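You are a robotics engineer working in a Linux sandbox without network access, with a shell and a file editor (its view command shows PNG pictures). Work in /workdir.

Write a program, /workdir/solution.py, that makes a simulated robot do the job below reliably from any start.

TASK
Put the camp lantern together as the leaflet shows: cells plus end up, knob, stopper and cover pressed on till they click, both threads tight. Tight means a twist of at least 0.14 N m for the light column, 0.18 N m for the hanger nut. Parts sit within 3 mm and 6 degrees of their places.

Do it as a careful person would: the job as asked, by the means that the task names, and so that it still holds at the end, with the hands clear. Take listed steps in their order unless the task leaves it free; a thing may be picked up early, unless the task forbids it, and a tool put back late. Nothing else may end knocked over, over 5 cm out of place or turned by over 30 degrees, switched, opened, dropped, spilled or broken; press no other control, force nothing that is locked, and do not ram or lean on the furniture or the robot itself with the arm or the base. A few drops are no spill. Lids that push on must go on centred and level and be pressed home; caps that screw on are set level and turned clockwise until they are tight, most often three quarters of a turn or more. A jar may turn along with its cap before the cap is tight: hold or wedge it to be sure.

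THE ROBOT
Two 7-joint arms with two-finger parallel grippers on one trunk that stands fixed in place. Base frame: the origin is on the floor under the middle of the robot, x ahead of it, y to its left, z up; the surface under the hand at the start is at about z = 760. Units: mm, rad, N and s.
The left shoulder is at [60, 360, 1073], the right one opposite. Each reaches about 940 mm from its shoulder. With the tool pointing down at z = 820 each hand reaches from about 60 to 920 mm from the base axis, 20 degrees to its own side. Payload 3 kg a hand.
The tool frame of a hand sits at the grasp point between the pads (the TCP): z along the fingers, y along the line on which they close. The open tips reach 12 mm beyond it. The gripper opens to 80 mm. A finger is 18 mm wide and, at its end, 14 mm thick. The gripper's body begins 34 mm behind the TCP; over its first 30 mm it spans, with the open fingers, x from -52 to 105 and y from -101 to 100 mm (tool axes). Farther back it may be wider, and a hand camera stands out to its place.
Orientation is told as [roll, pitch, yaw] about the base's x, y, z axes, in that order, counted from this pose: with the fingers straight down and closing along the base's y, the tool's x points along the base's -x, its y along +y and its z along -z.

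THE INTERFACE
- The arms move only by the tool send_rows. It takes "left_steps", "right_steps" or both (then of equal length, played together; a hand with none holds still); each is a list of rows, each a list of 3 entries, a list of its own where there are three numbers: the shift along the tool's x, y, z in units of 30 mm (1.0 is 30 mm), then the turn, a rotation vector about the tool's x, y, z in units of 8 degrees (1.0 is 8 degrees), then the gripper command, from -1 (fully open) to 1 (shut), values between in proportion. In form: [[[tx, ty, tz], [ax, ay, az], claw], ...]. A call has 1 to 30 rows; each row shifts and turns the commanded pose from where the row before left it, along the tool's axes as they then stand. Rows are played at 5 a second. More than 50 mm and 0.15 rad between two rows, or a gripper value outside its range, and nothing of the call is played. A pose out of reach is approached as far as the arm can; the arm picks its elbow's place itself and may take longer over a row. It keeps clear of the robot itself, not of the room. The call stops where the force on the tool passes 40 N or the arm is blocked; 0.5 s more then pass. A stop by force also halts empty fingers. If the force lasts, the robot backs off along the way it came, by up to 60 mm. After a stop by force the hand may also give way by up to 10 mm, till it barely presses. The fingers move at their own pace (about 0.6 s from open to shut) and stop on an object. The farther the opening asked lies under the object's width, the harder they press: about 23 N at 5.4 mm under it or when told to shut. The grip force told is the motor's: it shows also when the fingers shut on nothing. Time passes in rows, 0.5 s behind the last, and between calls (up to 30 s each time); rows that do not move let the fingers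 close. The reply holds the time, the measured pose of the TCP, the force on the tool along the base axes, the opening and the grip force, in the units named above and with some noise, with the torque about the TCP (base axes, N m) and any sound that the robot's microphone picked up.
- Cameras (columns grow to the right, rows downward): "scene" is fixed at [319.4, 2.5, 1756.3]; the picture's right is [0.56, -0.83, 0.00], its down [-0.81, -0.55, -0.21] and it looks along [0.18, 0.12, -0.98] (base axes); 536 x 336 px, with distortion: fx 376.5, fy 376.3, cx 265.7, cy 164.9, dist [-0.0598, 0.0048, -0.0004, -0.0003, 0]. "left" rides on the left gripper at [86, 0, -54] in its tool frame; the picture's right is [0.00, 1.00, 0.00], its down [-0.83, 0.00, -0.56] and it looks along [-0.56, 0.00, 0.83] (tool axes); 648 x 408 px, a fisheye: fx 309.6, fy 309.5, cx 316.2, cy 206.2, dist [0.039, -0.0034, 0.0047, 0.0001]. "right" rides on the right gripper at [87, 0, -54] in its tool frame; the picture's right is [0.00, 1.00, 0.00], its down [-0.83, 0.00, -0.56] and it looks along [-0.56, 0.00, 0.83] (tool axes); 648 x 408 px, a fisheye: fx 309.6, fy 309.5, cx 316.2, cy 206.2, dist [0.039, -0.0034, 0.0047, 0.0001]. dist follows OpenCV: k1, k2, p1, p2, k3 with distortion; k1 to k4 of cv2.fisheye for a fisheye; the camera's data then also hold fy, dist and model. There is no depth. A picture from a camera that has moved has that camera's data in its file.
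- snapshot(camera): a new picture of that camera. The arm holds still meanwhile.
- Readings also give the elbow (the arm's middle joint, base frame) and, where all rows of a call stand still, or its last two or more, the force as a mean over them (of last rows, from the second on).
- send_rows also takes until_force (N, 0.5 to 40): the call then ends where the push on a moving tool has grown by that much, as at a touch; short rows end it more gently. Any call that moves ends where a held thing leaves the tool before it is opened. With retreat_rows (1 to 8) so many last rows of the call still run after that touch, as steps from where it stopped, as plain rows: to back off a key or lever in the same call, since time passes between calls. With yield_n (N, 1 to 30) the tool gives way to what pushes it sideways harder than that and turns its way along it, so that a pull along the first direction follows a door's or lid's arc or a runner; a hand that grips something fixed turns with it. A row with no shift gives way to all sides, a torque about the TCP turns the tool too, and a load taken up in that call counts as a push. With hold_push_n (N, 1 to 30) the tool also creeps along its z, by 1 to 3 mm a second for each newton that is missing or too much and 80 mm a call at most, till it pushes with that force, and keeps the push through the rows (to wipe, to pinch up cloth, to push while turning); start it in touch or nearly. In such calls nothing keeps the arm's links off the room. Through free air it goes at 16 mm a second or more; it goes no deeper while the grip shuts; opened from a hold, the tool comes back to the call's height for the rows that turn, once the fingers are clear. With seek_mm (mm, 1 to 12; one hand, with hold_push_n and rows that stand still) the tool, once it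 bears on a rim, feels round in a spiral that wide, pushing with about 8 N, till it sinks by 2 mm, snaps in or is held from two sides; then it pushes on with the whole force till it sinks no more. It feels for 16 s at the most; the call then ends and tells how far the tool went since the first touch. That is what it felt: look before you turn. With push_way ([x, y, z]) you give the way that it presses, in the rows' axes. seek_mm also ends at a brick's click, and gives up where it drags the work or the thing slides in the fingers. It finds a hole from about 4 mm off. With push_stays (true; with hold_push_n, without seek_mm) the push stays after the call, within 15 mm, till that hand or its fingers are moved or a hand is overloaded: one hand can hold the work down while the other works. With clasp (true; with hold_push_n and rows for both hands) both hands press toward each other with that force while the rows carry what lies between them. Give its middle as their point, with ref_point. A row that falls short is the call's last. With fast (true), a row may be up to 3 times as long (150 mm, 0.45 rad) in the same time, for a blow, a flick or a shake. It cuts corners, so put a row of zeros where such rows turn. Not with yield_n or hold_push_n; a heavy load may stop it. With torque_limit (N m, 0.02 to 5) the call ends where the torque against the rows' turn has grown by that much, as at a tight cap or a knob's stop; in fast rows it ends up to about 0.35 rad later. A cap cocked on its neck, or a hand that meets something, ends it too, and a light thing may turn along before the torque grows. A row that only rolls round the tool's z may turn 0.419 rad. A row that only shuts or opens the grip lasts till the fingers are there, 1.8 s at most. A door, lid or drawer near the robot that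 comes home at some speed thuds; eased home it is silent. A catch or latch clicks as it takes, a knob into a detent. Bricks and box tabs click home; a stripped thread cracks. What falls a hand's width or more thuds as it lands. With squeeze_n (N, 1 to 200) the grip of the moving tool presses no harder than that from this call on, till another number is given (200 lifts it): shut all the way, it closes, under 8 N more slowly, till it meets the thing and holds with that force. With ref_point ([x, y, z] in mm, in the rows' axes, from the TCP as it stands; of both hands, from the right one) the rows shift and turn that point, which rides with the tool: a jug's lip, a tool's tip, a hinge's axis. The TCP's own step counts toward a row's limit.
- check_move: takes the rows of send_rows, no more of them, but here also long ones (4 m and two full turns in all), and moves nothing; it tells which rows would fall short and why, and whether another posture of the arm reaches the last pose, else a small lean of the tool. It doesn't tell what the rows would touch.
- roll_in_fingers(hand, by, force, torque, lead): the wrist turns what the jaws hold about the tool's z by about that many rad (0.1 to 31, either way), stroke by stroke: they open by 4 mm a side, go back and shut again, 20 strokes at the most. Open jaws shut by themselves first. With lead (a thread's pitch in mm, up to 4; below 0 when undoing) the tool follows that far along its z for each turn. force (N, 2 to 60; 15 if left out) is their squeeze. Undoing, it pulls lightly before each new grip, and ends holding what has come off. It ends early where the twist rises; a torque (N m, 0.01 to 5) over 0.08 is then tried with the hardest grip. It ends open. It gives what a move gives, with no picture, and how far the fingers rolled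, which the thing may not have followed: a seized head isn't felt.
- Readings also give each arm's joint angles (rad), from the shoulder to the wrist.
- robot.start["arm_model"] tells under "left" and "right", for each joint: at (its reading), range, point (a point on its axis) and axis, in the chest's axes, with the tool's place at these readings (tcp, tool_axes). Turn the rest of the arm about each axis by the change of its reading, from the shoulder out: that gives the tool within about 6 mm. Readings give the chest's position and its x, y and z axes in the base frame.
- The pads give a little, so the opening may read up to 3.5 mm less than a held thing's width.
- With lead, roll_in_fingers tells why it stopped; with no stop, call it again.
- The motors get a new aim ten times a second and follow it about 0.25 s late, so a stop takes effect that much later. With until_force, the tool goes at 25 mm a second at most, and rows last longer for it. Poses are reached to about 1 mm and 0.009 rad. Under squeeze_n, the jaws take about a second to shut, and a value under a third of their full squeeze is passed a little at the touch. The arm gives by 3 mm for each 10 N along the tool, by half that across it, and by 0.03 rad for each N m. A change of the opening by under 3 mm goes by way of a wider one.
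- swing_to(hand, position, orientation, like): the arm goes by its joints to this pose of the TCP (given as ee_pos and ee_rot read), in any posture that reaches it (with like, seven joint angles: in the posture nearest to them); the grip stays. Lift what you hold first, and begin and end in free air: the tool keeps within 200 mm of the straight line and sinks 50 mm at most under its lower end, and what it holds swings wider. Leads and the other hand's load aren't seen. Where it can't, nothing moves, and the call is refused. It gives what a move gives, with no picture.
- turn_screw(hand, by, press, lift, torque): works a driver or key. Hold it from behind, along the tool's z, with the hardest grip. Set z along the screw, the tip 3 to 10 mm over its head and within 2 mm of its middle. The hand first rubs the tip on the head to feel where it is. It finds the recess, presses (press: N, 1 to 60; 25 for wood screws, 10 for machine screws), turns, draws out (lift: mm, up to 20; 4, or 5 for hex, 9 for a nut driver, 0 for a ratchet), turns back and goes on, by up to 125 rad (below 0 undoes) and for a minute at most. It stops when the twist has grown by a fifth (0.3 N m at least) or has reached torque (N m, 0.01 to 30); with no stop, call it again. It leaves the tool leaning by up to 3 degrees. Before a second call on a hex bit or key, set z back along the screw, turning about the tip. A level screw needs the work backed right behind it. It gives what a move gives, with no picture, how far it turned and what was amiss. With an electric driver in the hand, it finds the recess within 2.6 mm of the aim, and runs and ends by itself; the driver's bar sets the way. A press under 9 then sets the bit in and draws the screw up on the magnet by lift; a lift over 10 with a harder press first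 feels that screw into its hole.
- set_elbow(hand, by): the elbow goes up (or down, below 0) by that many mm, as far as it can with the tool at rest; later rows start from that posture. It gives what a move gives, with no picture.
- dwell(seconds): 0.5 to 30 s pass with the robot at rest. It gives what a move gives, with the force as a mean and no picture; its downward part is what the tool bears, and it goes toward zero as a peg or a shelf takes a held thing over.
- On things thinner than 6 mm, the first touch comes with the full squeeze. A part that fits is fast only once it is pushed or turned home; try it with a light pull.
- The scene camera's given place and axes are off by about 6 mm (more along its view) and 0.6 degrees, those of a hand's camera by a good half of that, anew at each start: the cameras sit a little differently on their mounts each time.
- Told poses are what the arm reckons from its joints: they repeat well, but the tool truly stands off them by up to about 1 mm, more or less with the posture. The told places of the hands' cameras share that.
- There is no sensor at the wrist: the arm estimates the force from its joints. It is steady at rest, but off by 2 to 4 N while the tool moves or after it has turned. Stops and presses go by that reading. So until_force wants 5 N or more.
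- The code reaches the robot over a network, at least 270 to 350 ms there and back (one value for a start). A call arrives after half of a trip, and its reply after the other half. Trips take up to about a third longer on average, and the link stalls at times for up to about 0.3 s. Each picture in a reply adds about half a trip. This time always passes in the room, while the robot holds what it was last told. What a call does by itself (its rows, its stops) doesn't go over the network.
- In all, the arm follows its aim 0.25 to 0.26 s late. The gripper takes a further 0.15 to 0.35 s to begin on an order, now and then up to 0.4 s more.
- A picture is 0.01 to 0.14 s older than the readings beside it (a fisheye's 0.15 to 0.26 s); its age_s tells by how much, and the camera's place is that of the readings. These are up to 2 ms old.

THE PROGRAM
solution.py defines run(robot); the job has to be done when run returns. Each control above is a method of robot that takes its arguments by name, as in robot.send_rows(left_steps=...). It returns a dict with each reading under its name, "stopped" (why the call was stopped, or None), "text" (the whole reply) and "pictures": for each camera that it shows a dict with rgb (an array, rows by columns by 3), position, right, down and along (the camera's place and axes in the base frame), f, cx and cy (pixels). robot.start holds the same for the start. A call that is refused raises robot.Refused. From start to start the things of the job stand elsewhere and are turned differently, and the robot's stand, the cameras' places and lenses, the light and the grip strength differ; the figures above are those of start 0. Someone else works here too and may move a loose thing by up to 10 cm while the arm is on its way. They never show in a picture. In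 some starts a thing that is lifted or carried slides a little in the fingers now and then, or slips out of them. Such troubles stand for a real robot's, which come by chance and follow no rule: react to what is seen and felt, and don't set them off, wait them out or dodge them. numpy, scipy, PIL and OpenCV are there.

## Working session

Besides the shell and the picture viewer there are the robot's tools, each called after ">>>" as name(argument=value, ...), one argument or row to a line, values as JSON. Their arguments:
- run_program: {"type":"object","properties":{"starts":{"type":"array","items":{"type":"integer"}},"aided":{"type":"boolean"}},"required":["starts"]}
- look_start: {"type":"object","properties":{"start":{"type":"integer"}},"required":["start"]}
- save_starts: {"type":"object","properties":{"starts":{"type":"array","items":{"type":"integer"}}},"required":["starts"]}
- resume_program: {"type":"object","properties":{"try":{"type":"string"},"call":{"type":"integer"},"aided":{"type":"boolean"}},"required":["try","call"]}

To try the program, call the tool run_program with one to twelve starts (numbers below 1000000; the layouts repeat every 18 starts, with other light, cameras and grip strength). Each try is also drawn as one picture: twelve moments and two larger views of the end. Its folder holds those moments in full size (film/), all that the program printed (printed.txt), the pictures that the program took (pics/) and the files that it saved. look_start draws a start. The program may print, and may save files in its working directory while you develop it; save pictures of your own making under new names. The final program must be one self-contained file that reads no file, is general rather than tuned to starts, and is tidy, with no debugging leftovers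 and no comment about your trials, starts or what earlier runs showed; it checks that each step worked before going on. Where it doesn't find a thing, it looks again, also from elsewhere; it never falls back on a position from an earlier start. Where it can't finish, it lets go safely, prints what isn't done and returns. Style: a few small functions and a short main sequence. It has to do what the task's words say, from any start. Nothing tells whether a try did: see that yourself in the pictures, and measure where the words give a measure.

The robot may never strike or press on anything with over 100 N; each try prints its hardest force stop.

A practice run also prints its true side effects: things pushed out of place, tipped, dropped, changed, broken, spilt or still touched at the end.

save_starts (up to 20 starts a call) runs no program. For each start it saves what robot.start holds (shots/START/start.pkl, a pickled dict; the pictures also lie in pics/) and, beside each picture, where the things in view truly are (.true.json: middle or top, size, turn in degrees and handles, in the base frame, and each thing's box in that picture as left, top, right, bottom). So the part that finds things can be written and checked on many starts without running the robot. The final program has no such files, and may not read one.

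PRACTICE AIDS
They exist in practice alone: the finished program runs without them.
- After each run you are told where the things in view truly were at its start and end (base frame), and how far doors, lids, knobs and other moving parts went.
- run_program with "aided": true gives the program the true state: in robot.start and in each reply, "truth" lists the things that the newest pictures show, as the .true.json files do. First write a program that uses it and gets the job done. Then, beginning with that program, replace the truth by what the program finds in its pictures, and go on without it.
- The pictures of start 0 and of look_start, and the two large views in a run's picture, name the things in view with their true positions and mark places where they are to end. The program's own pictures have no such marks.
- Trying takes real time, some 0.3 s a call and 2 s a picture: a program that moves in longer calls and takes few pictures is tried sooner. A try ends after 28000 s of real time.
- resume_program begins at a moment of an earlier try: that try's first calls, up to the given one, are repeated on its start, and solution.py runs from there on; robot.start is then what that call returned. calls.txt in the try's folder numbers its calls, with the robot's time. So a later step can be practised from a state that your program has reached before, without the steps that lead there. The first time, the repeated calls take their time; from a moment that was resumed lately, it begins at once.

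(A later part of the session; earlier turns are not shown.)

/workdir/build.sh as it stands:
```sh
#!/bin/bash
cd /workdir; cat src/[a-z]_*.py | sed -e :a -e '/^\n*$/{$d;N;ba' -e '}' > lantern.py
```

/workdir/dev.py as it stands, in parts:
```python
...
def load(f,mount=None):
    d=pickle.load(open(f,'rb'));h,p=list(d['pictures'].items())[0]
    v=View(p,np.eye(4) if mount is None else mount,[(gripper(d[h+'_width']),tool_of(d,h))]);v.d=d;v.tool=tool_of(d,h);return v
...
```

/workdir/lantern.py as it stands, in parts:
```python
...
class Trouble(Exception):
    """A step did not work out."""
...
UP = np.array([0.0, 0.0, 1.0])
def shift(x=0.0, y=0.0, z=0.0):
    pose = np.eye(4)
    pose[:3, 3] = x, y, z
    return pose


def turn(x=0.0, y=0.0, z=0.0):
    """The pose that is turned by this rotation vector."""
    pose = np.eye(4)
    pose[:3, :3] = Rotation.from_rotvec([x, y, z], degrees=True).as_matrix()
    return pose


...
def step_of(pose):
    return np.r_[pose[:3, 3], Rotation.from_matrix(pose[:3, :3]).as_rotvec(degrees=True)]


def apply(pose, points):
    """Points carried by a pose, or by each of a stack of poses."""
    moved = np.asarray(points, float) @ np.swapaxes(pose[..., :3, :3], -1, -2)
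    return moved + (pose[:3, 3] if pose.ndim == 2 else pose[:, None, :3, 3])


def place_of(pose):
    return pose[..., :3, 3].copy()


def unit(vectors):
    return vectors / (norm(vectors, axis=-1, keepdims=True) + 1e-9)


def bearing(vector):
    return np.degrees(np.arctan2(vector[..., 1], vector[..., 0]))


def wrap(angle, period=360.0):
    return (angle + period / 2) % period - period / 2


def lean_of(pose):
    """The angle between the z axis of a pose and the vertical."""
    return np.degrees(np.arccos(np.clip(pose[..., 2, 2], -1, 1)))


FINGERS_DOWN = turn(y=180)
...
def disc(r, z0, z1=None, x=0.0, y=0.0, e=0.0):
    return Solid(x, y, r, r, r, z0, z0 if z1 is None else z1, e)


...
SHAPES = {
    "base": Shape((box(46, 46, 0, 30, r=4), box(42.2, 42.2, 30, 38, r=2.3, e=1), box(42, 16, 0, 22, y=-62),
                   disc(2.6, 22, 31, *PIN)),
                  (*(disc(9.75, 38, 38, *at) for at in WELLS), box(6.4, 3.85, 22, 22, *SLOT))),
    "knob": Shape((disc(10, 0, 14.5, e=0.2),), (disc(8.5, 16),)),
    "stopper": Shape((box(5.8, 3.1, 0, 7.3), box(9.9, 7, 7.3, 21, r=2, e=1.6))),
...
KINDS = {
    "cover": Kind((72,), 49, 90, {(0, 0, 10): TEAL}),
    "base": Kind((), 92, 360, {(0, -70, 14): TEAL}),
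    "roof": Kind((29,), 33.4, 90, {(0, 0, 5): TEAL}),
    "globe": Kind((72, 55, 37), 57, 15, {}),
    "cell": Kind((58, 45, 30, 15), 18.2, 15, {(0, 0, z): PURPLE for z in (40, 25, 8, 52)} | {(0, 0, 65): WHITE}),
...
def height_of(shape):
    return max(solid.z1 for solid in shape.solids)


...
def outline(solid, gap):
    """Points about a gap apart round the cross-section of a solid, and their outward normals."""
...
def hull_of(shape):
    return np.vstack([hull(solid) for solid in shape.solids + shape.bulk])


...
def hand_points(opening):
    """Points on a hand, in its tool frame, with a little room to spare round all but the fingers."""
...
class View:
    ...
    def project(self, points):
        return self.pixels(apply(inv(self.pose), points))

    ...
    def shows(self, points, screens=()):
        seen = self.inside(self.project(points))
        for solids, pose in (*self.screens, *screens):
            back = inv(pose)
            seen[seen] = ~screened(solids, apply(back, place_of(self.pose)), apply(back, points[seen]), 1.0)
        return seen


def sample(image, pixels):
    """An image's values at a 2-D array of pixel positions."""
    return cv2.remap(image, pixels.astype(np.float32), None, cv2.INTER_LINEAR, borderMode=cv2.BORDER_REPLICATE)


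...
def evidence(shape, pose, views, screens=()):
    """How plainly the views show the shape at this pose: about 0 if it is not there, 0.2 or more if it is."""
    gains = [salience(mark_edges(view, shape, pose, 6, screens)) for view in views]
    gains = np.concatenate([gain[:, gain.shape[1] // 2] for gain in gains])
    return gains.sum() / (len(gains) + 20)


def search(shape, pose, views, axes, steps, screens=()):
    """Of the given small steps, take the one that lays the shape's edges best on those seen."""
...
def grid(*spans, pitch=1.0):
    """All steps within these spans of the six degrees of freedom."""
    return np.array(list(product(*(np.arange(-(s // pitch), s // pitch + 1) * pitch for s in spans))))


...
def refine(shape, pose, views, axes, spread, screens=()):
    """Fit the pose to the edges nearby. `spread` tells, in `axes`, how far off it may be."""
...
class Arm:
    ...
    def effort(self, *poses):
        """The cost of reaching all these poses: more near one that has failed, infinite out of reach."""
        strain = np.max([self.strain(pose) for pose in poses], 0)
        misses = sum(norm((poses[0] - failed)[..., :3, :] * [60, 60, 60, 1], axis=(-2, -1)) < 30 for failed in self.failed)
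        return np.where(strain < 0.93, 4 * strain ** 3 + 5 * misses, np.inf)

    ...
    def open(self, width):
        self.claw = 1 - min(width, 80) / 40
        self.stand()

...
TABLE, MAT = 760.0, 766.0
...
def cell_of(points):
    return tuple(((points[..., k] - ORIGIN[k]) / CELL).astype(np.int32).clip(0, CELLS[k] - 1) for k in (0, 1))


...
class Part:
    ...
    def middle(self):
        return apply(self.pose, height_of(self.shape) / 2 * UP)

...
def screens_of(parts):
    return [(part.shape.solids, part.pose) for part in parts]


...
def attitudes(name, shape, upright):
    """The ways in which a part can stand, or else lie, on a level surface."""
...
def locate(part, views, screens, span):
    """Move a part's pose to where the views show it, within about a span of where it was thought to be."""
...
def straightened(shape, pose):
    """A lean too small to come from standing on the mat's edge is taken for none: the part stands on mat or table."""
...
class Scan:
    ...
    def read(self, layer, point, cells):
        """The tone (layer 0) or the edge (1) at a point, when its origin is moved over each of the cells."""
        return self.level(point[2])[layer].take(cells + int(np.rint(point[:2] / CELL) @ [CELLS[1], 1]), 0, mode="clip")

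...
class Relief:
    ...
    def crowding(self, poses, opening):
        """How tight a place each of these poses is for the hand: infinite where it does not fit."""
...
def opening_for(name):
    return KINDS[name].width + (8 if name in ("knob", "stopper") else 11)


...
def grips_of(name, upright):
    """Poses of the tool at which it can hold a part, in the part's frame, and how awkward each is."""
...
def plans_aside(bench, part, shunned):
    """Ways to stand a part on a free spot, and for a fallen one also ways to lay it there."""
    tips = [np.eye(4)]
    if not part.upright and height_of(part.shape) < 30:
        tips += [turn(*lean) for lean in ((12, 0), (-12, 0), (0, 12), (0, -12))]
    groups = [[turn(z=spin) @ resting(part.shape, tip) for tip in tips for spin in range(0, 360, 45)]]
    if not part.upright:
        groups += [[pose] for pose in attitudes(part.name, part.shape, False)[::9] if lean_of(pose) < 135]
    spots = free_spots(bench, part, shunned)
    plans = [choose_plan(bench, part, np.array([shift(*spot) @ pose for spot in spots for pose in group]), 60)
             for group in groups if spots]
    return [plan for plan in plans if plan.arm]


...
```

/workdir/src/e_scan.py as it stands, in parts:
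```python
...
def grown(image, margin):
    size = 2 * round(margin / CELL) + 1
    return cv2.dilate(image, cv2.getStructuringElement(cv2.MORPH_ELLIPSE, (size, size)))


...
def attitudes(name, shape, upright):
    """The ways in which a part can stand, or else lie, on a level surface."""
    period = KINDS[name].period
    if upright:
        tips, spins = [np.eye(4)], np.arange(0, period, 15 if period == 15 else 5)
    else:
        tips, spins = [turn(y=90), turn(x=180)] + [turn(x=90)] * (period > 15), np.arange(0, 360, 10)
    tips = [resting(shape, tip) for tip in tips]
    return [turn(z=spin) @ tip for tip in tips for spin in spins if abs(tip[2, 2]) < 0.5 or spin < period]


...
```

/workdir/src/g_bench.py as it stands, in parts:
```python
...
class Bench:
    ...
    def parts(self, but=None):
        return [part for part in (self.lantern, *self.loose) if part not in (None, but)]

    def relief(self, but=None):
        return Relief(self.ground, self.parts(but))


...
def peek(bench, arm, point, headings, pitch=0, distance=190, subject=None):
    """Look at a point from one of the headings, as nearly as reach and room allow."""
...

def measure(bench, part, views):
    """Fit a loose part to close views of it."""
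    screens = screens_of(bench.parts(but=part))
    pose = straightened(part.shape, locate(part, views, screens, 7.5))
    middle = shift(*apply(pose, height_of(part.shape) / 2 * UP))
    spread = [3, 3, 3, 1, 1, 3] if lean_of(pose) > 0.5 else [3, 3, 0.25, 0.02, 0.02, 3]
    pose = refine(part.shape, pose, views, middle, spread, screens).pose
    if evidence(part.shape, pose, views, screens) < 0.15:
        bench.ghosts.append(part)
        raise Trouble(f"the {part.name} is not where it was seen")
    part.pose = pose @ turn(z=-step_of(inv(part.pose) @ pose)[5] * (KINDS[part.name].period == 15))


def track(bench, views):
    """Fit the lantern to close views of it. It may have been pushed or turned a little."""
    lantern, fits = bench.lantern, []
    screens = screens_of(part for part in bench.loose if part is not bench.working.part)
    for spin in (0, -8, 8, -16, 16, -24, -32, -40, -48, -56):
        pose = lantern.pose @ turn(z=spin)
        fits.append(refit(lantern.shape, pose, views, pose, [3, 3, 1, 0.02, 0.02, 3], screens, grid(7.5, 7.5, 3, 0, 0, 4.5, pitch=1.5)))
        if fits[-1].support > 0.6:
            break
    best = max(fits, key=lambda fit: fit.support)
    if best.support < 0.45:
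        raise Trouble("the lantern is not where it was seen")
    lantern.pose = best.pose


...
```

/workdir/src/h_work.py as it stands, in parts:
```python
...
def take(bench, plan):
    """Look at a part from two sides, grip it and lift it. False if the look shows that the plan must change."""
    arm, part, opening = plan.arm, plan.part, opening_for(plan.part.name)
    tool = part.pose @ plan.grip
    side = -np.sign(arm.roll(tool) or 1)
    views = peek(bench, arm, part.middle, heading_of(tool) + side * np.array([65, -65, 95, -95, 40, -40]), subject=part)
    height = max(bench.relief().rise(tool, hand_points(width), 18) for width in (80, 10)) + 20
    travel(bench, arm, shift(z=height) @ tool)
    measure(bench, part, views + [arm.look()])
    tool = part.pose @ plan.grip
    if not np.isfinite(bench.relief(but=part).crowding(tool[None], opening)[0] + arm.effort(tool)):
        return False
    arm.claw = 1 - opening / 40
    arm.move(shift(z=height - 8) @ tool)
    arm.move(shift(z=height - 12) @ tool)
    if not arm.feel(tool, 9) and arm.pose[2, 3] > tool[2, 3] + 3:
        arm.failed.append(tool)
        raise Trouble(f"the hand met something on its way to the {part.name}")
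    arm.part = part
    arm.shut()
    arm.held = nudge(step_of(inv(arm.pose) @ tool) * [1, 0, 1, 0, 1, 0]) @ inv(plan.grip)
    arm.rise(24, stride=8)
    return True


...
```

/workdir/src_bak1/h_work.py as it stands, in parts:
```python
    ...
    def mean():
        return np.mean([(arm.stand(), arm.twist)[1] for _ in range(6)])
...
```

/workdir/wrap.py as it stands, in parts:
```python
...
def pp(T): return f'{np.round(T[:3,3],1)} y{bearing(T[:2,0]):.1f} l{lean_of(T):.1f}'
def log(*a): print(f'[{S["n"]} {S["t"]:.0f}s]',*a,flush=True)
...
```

View /workdir/v/a.png

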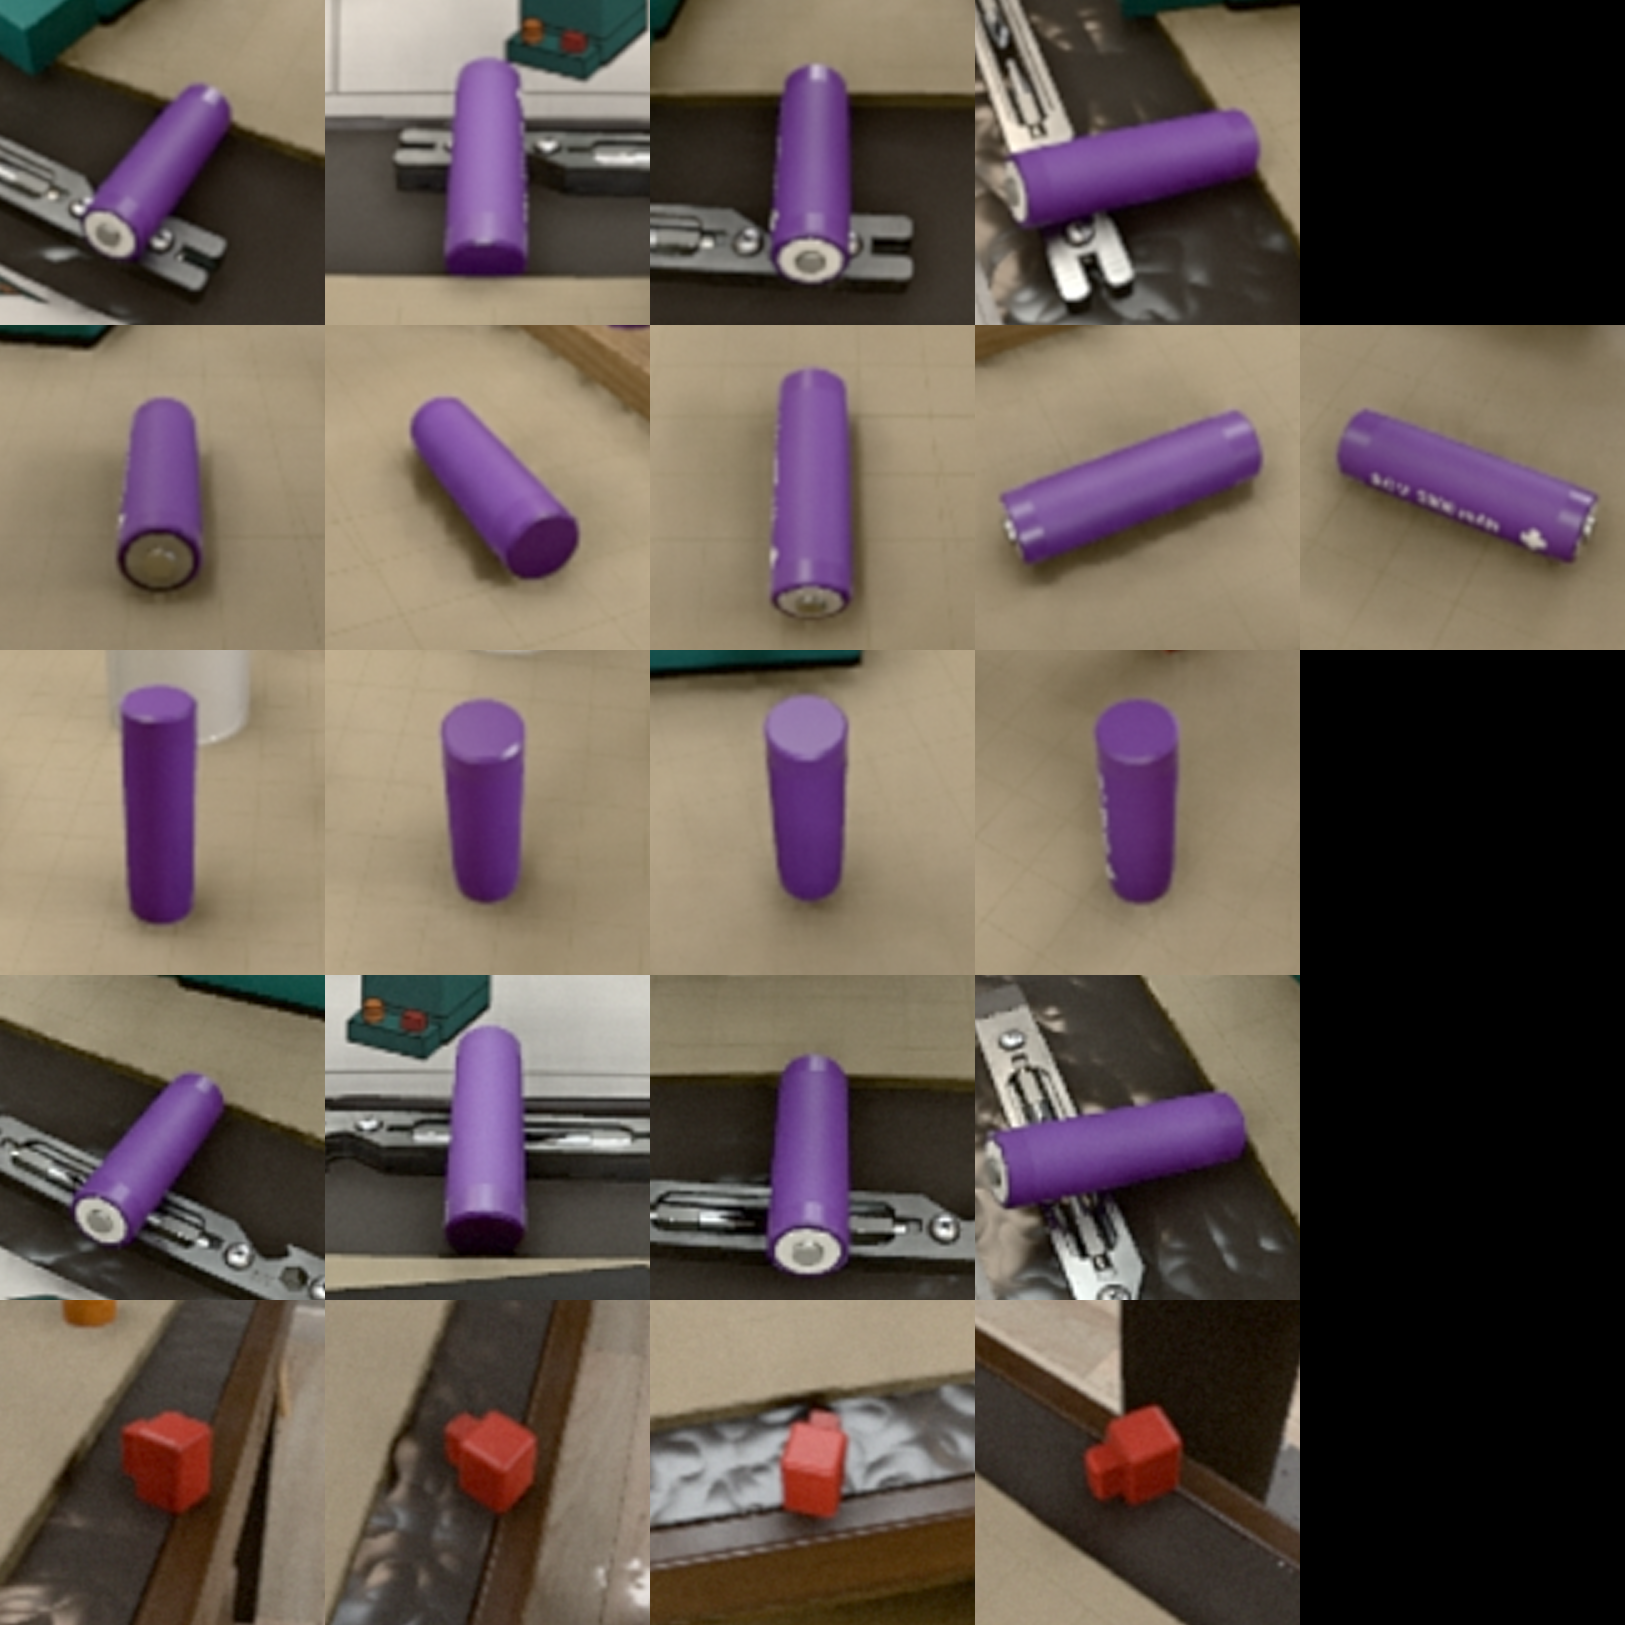

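```bash
cd /workdir; python - <<'E'
def sub(f,a,b,n=1):
    s=open(f).read();assert s.count(a)>=1,(f,a);open(f,'w').write(s.replace(a,b) if n==0 else s.replace(a,b,n))
G='src/g_bench.py';H='src/h_work.py'
s=open(G).read();i=s.index('def measure(');j=s.index('def track(')
open(G,'w').write(s[:i]+'''def best_attitude(bench, part, views, screens):
    """From afar a small part looks much the same whichever side is up: try all sides on the close views."""
    shape, spot = part.shape, shift(*part.middle[:2], MAT if bench.mat[cell_of(part.middle)] else TABLE)
    poses = [search(shape, spot @ pose, views, spot, grid(7.5, 7.5, 0, 0, 0, 0, pitch=1.5), screens)
             for upright in (True, False) for pose in attitudes(part.name, shape, upright)]
    poses.sort(key=lambda pose: -evidence(shape, pose, views, screens))
    poses = [locate(Part(part.name, shape, pose), views, screens, 3) for pose in poses[:5]]
    return max(poses, key=lambda pose: evidence(shape, pose, views, screens))


def is_reversed(cell, views, screens):
    """Whether the views show a cell's ends the other way round than its pose. Only the minus end is purple."""
    vote = 0
    for view, (z, side) in product(views, ((0, -1), (height_of(cell.shape), 1))):
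        ring = apply(cell.pose, outline(disc(3.5, z), 2.0)[0] + z * UP)
        facing = side * cell.pose[:3, 2] @ unit(place_of(view.pose) - ring.mean(0))
        if facing > 0.3 and view.shows(ring, screens).all():
            red, green, blue = np.log(sample(view.rgb, view.project(ring)[None])[0] + 8).T
            vote += side * facing * np.sign(np.median((red + blue) / 2 - green) - 0.12)
    return vote > 0


def measure(bench, part, views):
    """Fit a loose part to close views of it."""
    shape, screens = part.shape, screens_of(bench.parts(but=part))
    pose = locate(part, views, screens, 7.5)
    if height_of(shape) < 22:
        other = best_attitude(bench, part, views, screens)
        pose = other if evidence(shape, other, views, screens) > evidence(shape, pose, views, screens) + 0.03 else pose
    pose = straightened(shape, pose)
    spread = [3, 3, 3, 1, 1, 3] if lean_of(pose) > 0.5 else [3, 3, 0.25, 0.02, 0.02, 3]
    pose = refine(shape, pose, views, shift(*apply(pose, height_of(shape) / 2 * UP)), spread, screens).pose
    if evidence(shape, pose, views, screens) < 0.15:
        bench.ghosts.append(part)
        raise Trouble(f"the {part.name} is not where it was seen")
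    period = KINDS[part.name].period
    spin = step_of(inv(part.pose) @ pose)[5]
    part.pose = pose @ turn(z=(wrap(spin, period) if period > 15 else 0) - spin)
    if part.name == "cell" and is_reversed(part, views, screens):
        part.pose = part.pose @ shift(z=height_of(shape)) @ turn(x=180)


'''+s[j:])
sub(H,'''    height = max(bench''','''    if part.name == "cell" and not part.upright:
        views += peek(bench, arm, part.middle, bearing(part.pose[:2, 2]) + np.array([0, 180, 25, 205, -25, 155]), -20, subject=part)
    height = max(bench''')
sub(H,'''    tool = part.pose @ plan.grip
    if not np.isfinite(bench.relief(but=part).crowding(tool[None], opening)[0] + arm.effort(tool)):
''','''    tool, turned = part.pose @ plan.grip, norm(step_of(inv(tool) @ part.pose @ plan.grip)[3:])
    if turned > 20 or not np.isfinite(bench.relief(but=part).crowding(tool[None], opening)[0] + arm.effort(tool)):
''')
E
./build.sh; cat > t9.py <<'E'
from dev import *
import wrap,time,itertools
wrap.dump=lambda *a:0
ims=[]
for f in sorted(glob.glob('runs/034_start33/d*_around*.pkl'))+sorted(glob.glob('runs/034_start21/d*_around*.pkl')):
    b,p,vs=pickle.load(open(f,'rb'));P=p.pose.copy()
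    L.measure(b,p,vs);p.pose=P if (P[:3,2]@p.pose[:3,2]<0 and 0) else p.pose
    o=[]
    for v in vs:
        for z,side in ((0,-1),(65,1)):
            ring=apply(p.pose,outline(disc(3.5,z),2.)[0]+z*UP);facing=side*p.pose[:3,2]@unit(place_of(v.pose)-ring.mean(0))
            r,g,bl=np.log(sample(v.rgb,v.project(ring)[None])[0]+8).T
            if facing>.15:o.append('%s f%.2f %.2f'%('-+'[side>0],facing,np.median((r+bl)/2-g)))
    print(o)
b,p,vs=pickle.load(open('runs/034_start25/d0044_around_stopper.pkl','rb'));P=p.pose.copy()
for pair in itertools.combinations(vs,2):
    p.pose=P.copy();t=time.time();print('plain %.2f'%evidence(p.shape,locate(p,list(pair),[],7.5),list(pair)),end=' ')
    try:L.measure(b,p,list(pair))
    except Trouble as e:print(e)
    print('   ',p.middle,p.pose[2,:3],'%.1fs'%(time.time()-t))
for f in sorted(glob.glob('runs/030_start*/d*_measure_stopper.pkl')+glob.glob('runs/030_start*/d*_measure_knob.pkl')):
    b,p,vs=pickle.load(open(f,'rb'));p.shape=SHAPES[p.name];o=best_attitude(b,p,vs,[]);print(f[5:],'other lean %.0f %.2f'%(lean_of(o),evidence(p.shape,o,vs)),end=' ');L.measure(b,p,vs)
E
python t9.py
```

```text
[0 0s]   measure cell [692.  102.4 768.5] y23.9 l76.7 moved [   2.1   -0.1   64.4 -179.6    0.     2.6] ev 0.23 
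['+ f0.61 -0.03', '- f0.60 1.23', '+ f0.62 -0.03', '+ f0.24 -0.02']
[0 0s]   measure cell [554.8 157.9 774.8] y84.2 l89.6 moved [  -2.3   -0.1   64.  -179.9    0.    -1.9] ev 0.25 
['+ f0.80 -0.14', '- f0.70 1.06', '+ f0.44 -0.08']
[0 0s]   measure cell [487.2  30.4 831. ] y-134.9 l180.0 moved [  -0.9   -0.3   65.  -180.    -0.    -0. ] ev 0.33 
['- f0.45 0.58', '- f0.76 0.50', '- f0.76 0.31', '- f0.76 0.72']
[0 0s]   measure cell [696.  101.6 768.1] y-38.6 l74.7 moved [   5.8   -1.7   59.9 -177.3    0.     9.4] ev 0.25 
['+ f0.62 -0.04', '- f0.59 0.74', '+ f0.64 -0.04', '+ f0.25 -0.03']
plain 0.18 [0 0s]   measure stopper [356.8 178.9 771.1] y-1.5 l91.7 moved [-11.4   2.8  11.1   5.2  91.6  -6.2] ev 0.23 
    [347.3 183.3 770.7] [-1. -0. -0.] 2.6s
plain 0.17 [0 0s]   measure stopper [356.7 179.4 771.4] y11.1 l92.1 moved [-11.1   2.4  11.4   3.8  92.1  -5.9] ev 0.23 
    [347.1 183.6 771. ] [-1. -0. -0.] 2.7s
plain 0.17 [0 0s]   measure stopper [338.7 172.3 771.3] y-146.3 l91.7 moved [  3.9  14.5  11.3  75.1  66.9 -71.7] ev 0.22 
    [342.8 182.  771. ] [-1.  0. -0.] 2.7s
plain 0.19 [0 0s]   measure stopper [356.9 179.2 771. ] y7.2 l91.7 moved [-11.4   2.5  11.    4.5  91.6  -6. ] ev 0.24 
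    [347.3 183.5 770.7] [-1. -0. -0.] 2.7s
plain 0.18 [0 0s]   measure stopper [356.9 179.1 770.6] y46.7 l90.8 moved [-11.4   2.6  10.6   4.   90.8  -7.6] ev 0.23 
    [347.4 183.5 770.4] [-1. -0. -0.] 2.6s
plain 0.15 [0 0s]   measure stopper [357.2 179.7 770.3] y30.5 l90.7 moved [-11.5   2.   10.3   3.   90.7  -4.4] ev 0.22 
    [347.5 183.6 770.2] [-1. -0. -0.] 2.7s
030_start1/d0039_measure_knob.pkl other lean 179 0.28 [0 0s]   measure knob [ 537.8 -202.3  766.4] y0.0 l0.0 moved [ 0.4 -0.8  0.  -0.   0.  -0. ] ev 0.25 
030_start1/d0085_measure_stopper.pkl other lean 3 0.29 [0 0s]   measure stopper [458.8 -38.2 766.2] y62.0 l0.0 moved [ 0.  -1.1  0.1 -0.   0.  -1.3] ev 0.27 
030_start12/d0056_measure_knob.pkl other lean 180 0.28 [0 0s]   measure knob [ 546.8 -217.6  766.3] y0.0 l0.0 moved [ 0.3  0.1  1.2  0.   0.  -0. ] ev 0.27 
030_start12/d0081_measure_stopper.pkl other lean 5 0.23 [0 0s]   measure stopper [505.5 -33.9 760.2] y32.8 l0.0 moved [-0.1 -0.4  0.3 -0.  -0.  -0.1] ev 0.25 
030_start13/d0039_measure_knob.pkl other lean 180 0.28 [0 0s]   measure knob [399.6 103.8 766.4] y1.0 l0.0 moved [-0.  -0.1 -0.1 -0.   0.   0. ] ev 0.27 
030_start13/d0067_measure_stopper.pkl other lean 4 0.29 [0 0s]   measure stopper [391.5  50.8 766.1] y-0.3 l0.0 moved [-0.1 -0.4 -0.7 -0.  -0.   2.5] ev 0.28 
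030_start17/d0039_measure_knob.pkl other lean 180 0.26 [0 0s]   measure knob [ 445.1 -138.1  766. ] y0.0 l0.0 moved [-0.3 -0.7  0.1 -0.   0.   0. ] ev 0.24 
030_start17/d0131_measure_stopper.pkl other lean 1 0.29 [0 0s]   measure stopper [441.3  44.1 766. ] y132.5 l0.0 moved [-0.2  0.3 -0.8  0.   0.  -0. ] ev 0.29 
```

```bash
cd /workdir; python - <<'E'
def sub(f,a,b,n=1):
    s=open(f).read();assert s.count(a)>=1,(f,a);open(f,'w').write(s.replace(a,b) if n==0 else s.replace(a,b,n))
G='src/g_bench.py';H='src/h_work.py'
sub('src/e_scan.py',"[turn(y=90), turn(x=180)] + [turn(x=90)] * (period > 15)","[turn(y=90)] + [turn(x=90), turn(x=180)] * (period > 15)")
sub(G,'''    pose = locate(part, views, screens, 7.5)
    if height_of(shape) < 22:
        other = best_attitude(bench, part, views, screens)
        pose = other if evidence(shape, other, views, screens) > evidence(shape, pose, views, screens) + 0.03 else pose
    pose = straightened(shape, pose)
''','''    pose = best_attitude(bench, part, views, screens) if part.name == "stopper" else locate(part, views, screens, 7.5)
    pose = straightened(shape, pose)
''')
sub(G,'From afar a small part looks','From afar the stopper looks')
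sub(G,"for pose in poses[:5]]","for pose in [part.pose] + poses[:6]]")
sub(H,'if part.name == "cell" and not part.upright:','if not part.upright:')
E
./build.sh; cat > t9.py <<'E'
from dev import *
import wrap,time,itertools
wrap.dump=lambda *a:0
b,p,vs=pickle.load(open('runs/034_start21/d0044_around_cell.pkl','rb'));P=p.pose.copy()
def test(tag):
    relief,opening=b.relief(but=p),opening_for('cell');grips,costs=grips_of('cell',False)
    tools=p.pose@grips;ok=(abs(tools[:,2,1])<.3)&(lean_of(tools@FINGERS_DOWN)<50)
    print(tag,pp(p.pose),p.middle,'usable',ok.sum())
    for g,t in zip(grips[ok],tools[ok]):
        pts=apply(t,hand_points(opening));r=relief.grown[2][cell_of(pts)]-pts[:,2];k=r.argmax()
        e=[float(a.effort(t,shift(z=70)@t)) for a in b.arms]
        if r[k]<6: print('   h%.0f tilt %.0f lean %.0f rise %.1f at'%(g[2,3],lean_of(g@FINGERS_DOWN),lean_of(t@FINGERS_DOWN),r[k]),pts[k].round(),hand_points(opening)[k].round(),np.round(e,1))
test('survey')
L.measure(b,p,vs);test('measured')
L.measure(b,p,vs);test('measured')
g=b.relief(but=p).grown[2]
im=cv2.applyColorMap(((g-755)*3).clip(0,255).astype(np.uint8),cv2.COLORMAP_JET)
cv2.polylines(im,[cv2.convexHull(np.transpose(cell_of(apply(p.pose,hull_of(p.shape)))[::-1]).copy())],1,(255,255,255))
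cv2.imwrite('v/a.png',cv2.resize(im[200:480,280:620][::-1,::-1],None,fx=3,fy=3,interpolation=0))
E
python t9.py
```

```text
survey [754.2 102.5 783.3] yaw -53.3 lean 98.8 [722.1 101.8 778.3] usable 232
   h62 tilt 75 lean 27 rise 5.1 at [622. 121. 799.] [-57. -13. -42.] [0.2 0.9]
   h58 tilt 90 lean 15 rise 5.3 at [694. 129. 761.] [ 4. 30. 12.] [ 0. inf]
   h58 tilt 90 lean 15 rise 2.4 at [693. 129. 764.] [ 4. 30. 12.] [ 0. inf]
   h58 tilt 90 lean 15 rise -0.5 at [693. 130. 767.] [ 4. 30. 12.] [ 0. inf]
   h58 tilt 90 lean 15 rise -3.4 at [692. 130. 769.] [ 4. 30. 12.] [ 0. inf]
   h58 tilt 90 lean 15 rise 5.3 at [694. 129. 761.] [ -4. -30.  12.] [0.2 inf]
   h58 tilt 90 lean 15 rise 2.4 at [693. 129. 764.] [ -4. -30.  12.] [0.2 inf]
   h58 tilt 90 lean 15 rise -0.5 at [693. 130. 767.] [ -4. -30.  12.] [0.2 inf]
   h58 tilt 90 lean 15 rise -3.4 at [692. 130. 769.] [ -4. -30.  12.] [0.2 inf]
   h57 tilt 105 lean 13 rise 4.2 at [692. 129. 762.] [ 4. 30. 12.] [ 0. inf]
   h56 tilt 105 lean 13 rise 1.3 at [692. 129. 765.] [ 4. 30. 12.] [ 0. inf]
   h55 tilt 105 lean 13 rise -1.7 at [693. 130. 768.] [ 4. 30. 12.] [ 0. inf]
   h54 tilt 105 lean 13 rise -4.6 at [693. 131. 771.] [ 4. 30. 12.] [ 0. inf]
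   h56 tilt 120 lean 24 rise 2.6 at [691. 129. 763.] [ 4. 30. 12.] [0.8 inf]
   h54 tilt 120 lean 24 rise -0.1 at [692. 130. 766.] [ 4. 30. 12.] [0.9 inf]
   h52 tilt 120 lean 24 rise -2.8 at [693. 130. 769.] [ 4. 30. 12.] [0.9 inf]
   h51 tilt 120 lean 24 rise -5.6 at [694. 131. 772.] [ 4. 30. 12.] [0.9 inf]
   h52 tilt 135 lean 38 rise 2.6 at [739. 173. 777.] [-23.  70. -31.] [inf inf]
   h50 tilt 135 lean 38 rise 0.2 at [741. 173. 780.] [-23.  70. -31.] [inf inf]
   h48 tilt 135 lean 38 rise -1.9 at [791. 120. 803.] [-57.  13. -67.] [inf inf]
   h48 tilt 75 lean 27 rise 5.8 at [636. 121. 798.] [-57. -13. -42.] [0.2 1.3]
   h49 tilt 75 lean 27 rise 3.1 at [635. 121. 801.] [-57. -13. -42.] [0.2 1.3]
   h45 tilt 90 lean 15 rise 3.3 at [594. 123. 801.] [110.  15. -46.] [ 0. inf]
   h45 tilt 90 lean 15 rise -1.6 at [593. 124. 806.] [110.  15. -46.] [ 0. inf]
   h45 tilt 90 lean 15 rise -4.5 at [593. 125. 808.] [110.  15. -46.] [ 0. inf]
   h45 tilt 90 lean 15 rise -7.4 at [592. 125. 811.] [110.  15. -46.] [ 0. inf]
   h45 tilt 90 lean 15 rise -10.3 at [592. 126. 814.] [110.  15. -46.] [ 0. inf]
   h45 tilt 90 lean 15 rise 2.1 at [707. 128. 758.] [ -4. -30.  12.] [0.2 inf]
   h45 tilt 90 lean 15 rise -2.7 at [707. 129. 763.] [ -4. -30.  12.] [0.2 inf]
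   h45 tilt 90 lean 15 rise -5.6 at [706. 129. 766.] [ -4. -30.  12.] [0.2 inf]
   h45 tilt 90 lean 15 rise -8.5 at [706. 130. 769.] [ -4. -30.  12.] [0.2 inf]
   h45 tilt 90 lean 15 rise -11.4 at [705. 131. 771.] [ -4. -30.  12.] [0.2 inf]
   h45 tilt 105 lean 13 rise 2.0 at [713. 128. 758.] [-4. 30. 12.] [ 0. inf]
   h44 tilt 105 lean 13 rise -2.9 at [714. 129. 763.] [-4. 30. 12.] [ 0. inf]
   h43 tilt 105 lean 13 rise -5.8 at [714. 129. 766.] [-4. 30. 12.] [ 0. inf]
   h42 tilt 105 lean 13 rise -8.7 at [714. 130. 769.] [-4. 30. 12.] [ 0. inf]
   h41 tilt 105 lean 13 rise -11.7 at [715. 131. 772.] [-4. 30. 12.] [ 0. inf]
   h45 tilt 120 lean 24 rise 3.2 at [714. 124. 757.] [-9. 26. 12.] [1.3 inf]
   h42 tilt 120 lean 24 rise -1.4 at [716. 125. 761.] [-9. 26. 12.] [1.4 inf]
   h41 tilt 120 lean 24 rise -4.1 at [717. 125. 764.] [-9. 26. 12.] [1.4 inf]
   h40 tilt 120 lean 24 rise -6.8 at [718. 126. 767.] [-9. 26. 12.] [1.4 inf]
   h38 tilt 120 lean 24 rise -9.6 at [719. 126. 770.] [-9. 26. 12.] [1.5 inf]
   h32 tilt 75 lean 27 rise 5.1 at [735. 120. 775.] [  9. -18.  12.] [0.2 2. ]
   h33 tilt 75 lean 27 rise 2.4 at [734. 120. 778.] [  9. -18.  12.] [0.2 2. ]
   h34 tilt 75 lean 27 rise -0.2 at [732. 121. 780.] [  9. -18.  12.] [0.2 1.9]
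   h30 tilt 90 lean 15 rise 4.8 at [734. 120. 775.] [-9. 18. 12.] [ 0. inf]
   h30 tilt 90 lean 15 rise 1.9 at [734. 120. 778.] [-9. 18. 12.] [ 0. inf]
   h30 tilt 90 lean 15 rise 4.8 at [734. 120. 775.] [  9. -18.  12.] [0.2 inf]
   h30 tilt 90 lean 15 rise 1.9 at [734. 120. 778.] [  9. -18.  12.] [0.2 inf]
   h29 tilt 105 lean 13 rise 5.2 at [733.  82. 775.] [ -9. -18.  12.] [0.1 inf]
   h26 tilt 105 lean 13 rise 4.2 at [734. 120. 776.] [-9. 18. 12.] [0.1 inf]
   h26 tilt 120 lean 24 rise 4.4 at [796. 120. 802.] [-57.  13. -42.] [2.3 inf]
   h25 tilt 120 lean 24 rise 3.7 at [797. 120. 804.] [-57.  13. -42.] [2.3 inf]
   h22 tilt 60 lean 41 rise 0.9 at [742. 132. 779.] [  4. -30.  12.] [0.2 1. ]
   h18 tilt 75 lean 27 rise 4.3 at [744. 131. 776.] [  4. -30.  12.] [0.2 2.8]
   h19 tilt 75 lean 27 rise 1.7 at [743. 132. 778.] [  4. -30.  12.] [0.2 2.7]
   h15 tilt 90 lean 15 rise 5.5 at [744. 131. 774.] [-4. 30. 12.] [ 0. inf]
   h15 tilt 90 lean 15 rise 2.6 at [744. 132. 777.] [-4. 30. 12.] [ 0. inf]
   h11 tilt 105 lean 13 rise 3.7 at [744. 131. 776.] [-4. 30. 12.] [0.4 inf]
[0 0s]   measure cell [696.  101.6 768.1] y-38.6 l74.7 moved [   5.8   -1.7   59.9 -177.3    0.     9.4] ev 0.25 
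measured [696.  101.6 768.1] yaw -38.6 lean 74.7 [727.3 101.7 776.7] usable 296
   h61 tilt 75 lean 12 rise 3.5 at [749. 131. 777.] [ 4. 30. 12.] [0.2 inf]
   h62 tilt 75 lean 12 rise 0.6 at [749. 131. 779.] [ 4. 30. 12.] [0.2 inf]
   h58 tilt 90 lean 19 rise 5.1 at [745. 127. 775.] [ 9. 26. 12.] [ 0. inf]
   h58 tilt 90 lean 19 rise 2.2 at [744. 127. 778.] [ 9. 26. 12.] [ 0. inf]
   h54 tilt 105 lean 33 rise 4.6 at [744. 127. 775.] [ -9. -26.  12.] [0.3 2.5]
   h49 tilt 75 lean 12 rise 3.9 at [745. 131. 776.] [-4. 30. 12.] [0.1 inf]
   h45 tilt 90 lean 19 rise 2.8 at [745. 131. 777.] [  4. -30.  12.] [0.3 inf]
   h45 tilt 90 lean 19 rise 2.8 at [745. 131. 777.] [-4. 30. 12.] [ 0. inf]
   h41 tilt 105 lean 33 rise 2.0 at [744. 131. 778.] [  4. -30.  12.] [0.3 1.9]
   h30 tilt 60 lean 18 rise 4.8 at [738. 127. 775.] [-10.  25.  -7.] [ 1. inf]
   h32 tilt 60 lean 18 rise 1.3 at [739. 134. 779.] [-10.  32.  -7.] [ 1. inf]
   h34 tilt 60 lean 18 rise -1.5 at [740. 134. 782.] [-10.  32.  -7.] [ 1. inf]
   h30 tilt 90 lean 19 rise 3.3 at [734. 120. 777.] [  9. -18.  12.] [0.3 inf]
   h30 tilt 90 lean 19 rise 3.7 at [599. 123. 800.] [115.  10. -46.] [ 0. inf]
   h27 tilt 105 lean 33 rise 3.9 at [734. 120. 776.] [  9. -18.  12.] [0.2 1.4]
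   h26 tilt 105 lean 33 rise 2.1 at [648. 114. 794.] [-57.  -4. -42.] [0.2 1.3]
   h18 tilt 48 lean 29 rise 5.1 at [783. 114. 786.] [-57.  13. -42.] [3.2 inf]
   h20 tilt 48 lean 29 rise 2.5 at [784. 115. 789.] [-57.  13. -42.] [inf inf]
   h22 tilt 48 lean 29 rise 1.9 at [786. 115. 791.] [-57.  13. -42.] [inf inf]
   h24 tilt 48 lean 29 rise 1.2 at [787. 116. 794.] [-57.  13. -42.] [inf inf]
   h18 tilt 60 lean 18 rise 1.9 at [719. 125. 758.] [-9. 26. 12.] [0.5 inf]
   h19 tilt 60 lean 18 rise -0.9 at [720. 125. 761.] [-9. 26. 12.] [0.6 inf]
   h20 tilt 60 lean 18 rise -3.8 at [720. 126. 764.] [-9. 26. 12.] [0.6 inf]
   h22 tilt 60 lean 18 rise -6.6 at [721. 126. 767.] [-9. 26. 12.] [0.6 inf]
   h15 tilt 75 lean 12 rise 5.6 at [707. 128. 754.] [ 4. 30. 12.] [ 0. inf]
   h16 tilt 75 lean 12 rise 0.7 at [707. 129. 759.] [ 4. 30. 12.] [ 0. inf]
   h17 tilt 75 lean 12 rise -2.2 at [707. 130. 762.] [ 4. 30. 12.] [ 0. inf]
   h18 tilt 75 lean 12 rise -5.2 at [707. 131. 765.] [ 4. 30. 12.] [ 0. inf]
   h19 tilt 75 lean 12 rise -8.1 at [707. 131. 768.] [ 4. 30. 12.] [ 0. inf]
   h15 tilt 90 lean 19 rise 2.1 at [705. 125. 758.] [ -9. -26.  12.] [0.3 3. ]
   h15 tilt 90 lean 19 rise 0.7 at [643. 116. 803.] [-57.  -4. -42.] [0.3 2.9]
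   h15 tilt 90 lean 19 rise -2.2 at [642. 117. 806.] [-57.  -4. -42.] [0.3 2.9]
   h15 tilt 90 lean 19 rise -3.2 at [642. 126. 807.] [-57. -13. -42.] [0.3 2.8]
[0 0s]   measure cell [695.3 101.5 767.6] y-36.8 l73.7 moved [ 0.4 -0.  -0.8 -0.1 -1.  -0. ] ev 0.28 
measured [695.3 101.5 767.6] yaw -36.8 lean 73.7 [726.5 101.7 776.7] usable 296
   h61 tilt 75 lean 12 rise 3.2 at [748. 131. 777.] [ 4. 30. 12.] [0.1 inf]
   h62 tilt 75 lean 12 rise 0.3 at [748. 131. 780.] [ 4. 30. 12.] [0.1 inf]
   h58 tilt 90 lean 20 rise 5.4 at [846. 124. 868.] [115. -10. -46.] [0.3 inf]
   h58 tilt 90 lean 20 rise 2.0 at [743. 127. 778.] [ -9. -26.  12.] [0.3 inf]
   h58 tilt 90 lean 20 rise 4.8 at [744. 127. 775.] [ 9. 26. 12.] [ 0. inf]
   h58 tilt 90 lean 20 rise 2.0 at [743. 127. 778.] [ 9. 26. 12.] [ 0. inf]
   h54 tilt 105 lean 33 rise 4.4 at [743. 127. 776.] [ -9. -26.  12.] [0.3 2.3]
   h58 tilt 120 lean 48 rise 5.6 at [752.  74. 774.] [-9. 26. 12.] [0.2 1.4]
   h52 tilt 60 lean 18 rise 5.1 at [749. 126. 775.] [-9. 26. 12.] [1.5 inf]
   h49 tilt 75 lean 12 rise 3.6 at [744. 131. 776.] [-4. 30. 12.] [ 0. inf]
   h45 tilt 90 lean 20 rise 5.4 at [745. 131. 775.] [  4. -30.  12.] [0.3 inf]
   h45 tilt 90 lean 20 rise 2.6 at [744. 131. 777.] [  4. -30.  12.] [0.3 inf]
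   h45 tilt 90 lean 20 rise 5.4 at [745. 131. 775.] [-4. 30. 12.] [ 0. inf]
   h45 tilt 90 lean 20 rise 2.6 at [744. 131. 777.] [-4. 30. 12.] [ 0. inf]
   h41 tilt 105 lean 33 rise 1.7 at [743. 131. 778.] [  4. -30.  12.] [0.3 1.7]
   h30 tilt 60 lean 18 rise 4.7 at [737. 127. 775.] [-10.  25.  -7.] [0.8 inf]
   h32 tilt 60 lean 18 rise 1.2 at [738. 134. 779.] [-10.  32.  -7.] [0.8 inf]
   h34 tilt 60 lean 18 rise -1.7 at [739. 135. 782.] [-10.  32.  -7.] [0.8 inf]
   h34 tilt 75 lean 12 rise 5.5 at [734. 120. 775.] [-9. 18. 12.] [ 0. inf]
   h30 tilt 90 lean 20 rise 3.2 at [733. 120. 777.] [  9. -18.  12.] [0.3 inf]
   h30 tilt 90 lean 20 rise 5.9 at [598. 123. 798.] [115.  10. -46.] [ 0. inf]
   h27 tilt 105 lean 33 rise 4.2 at [648. 104. 792.] [-57.   4. -42.] [0.2 1.2]
   h18 tilt 48 lean 28 rise 3.4 at [716. 124. 757.] [-9. 26. 12.] [2.7 inf]
   h20 tilt 48 lean 28 rise 1.5 at [783. 115. 789.] [-57.  13. -42.] [2.8 inf]
   h22 tilt 48 lean 28 rise 0.9 at [785. 115. 792.] [-57.  13. -42.] [2.9 inf]
   h24 tilt 48 lean 28 rise 0.2 at [786. 116. 795.] [-57.  13. -42.] [ 3. inf]
   h18 tilt 60 lean 18 rise 2.1 at [718. 125. 758.] [-9. 26. 12.] [0.4 inf]
   h19 tilt 60 lean 18 rise -0.7 at [719. 125. 761.] [-9. 26. 12.] [0.4 inf]
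   h20 tilt 60 lean 18 rise -3.6 at [720. 126. 764.] [-9. 26. 12.] [0.4 inf]
   h22 tilt 60 lean 18 rise -6.4 at [720. 126. 766.] [-9. 26. 12.] [0.4 inf]
   h16 tilt 75 lean 12 rise 1.1 at [707. 129. 759.] [ 4. 30. 12.] [ 0. inf]
   h17 tilt 75 lean 12 rise -1.8 at [707. 130. 762.] [ 4. 30. 12.] [ 0. inf]
   h18 tilt 75 lean 12 rise -4.7 at [707. 131. 765.] [ 4. 30. 12.] [ 0. inf]
   h19 tilt 75 lean 12 rise -7.7 at [707. 131. 768.] [ 4. 30. 12.] [ 0. inf]
   h15 tilt 90 lean 20 rise 5.0 at [642. 115. 799.] [-57.  -4. -42.] [0.3 2.7]
   h15 tilt 90 lean 20 rise 4.0 at [642. 125. 800.] [-57. -13. -42.] [0.3 2.7]
   h15 tilt 90 lean 20 rise 1.1 at [641. 125. 803.] [-57. -13. -42.] [0.3 2.6]
   h15 tilt 90 lean 20 rise -1.7 at [640. 126. 806.] [-57. -13. -42.] [0.3 2.6]
```

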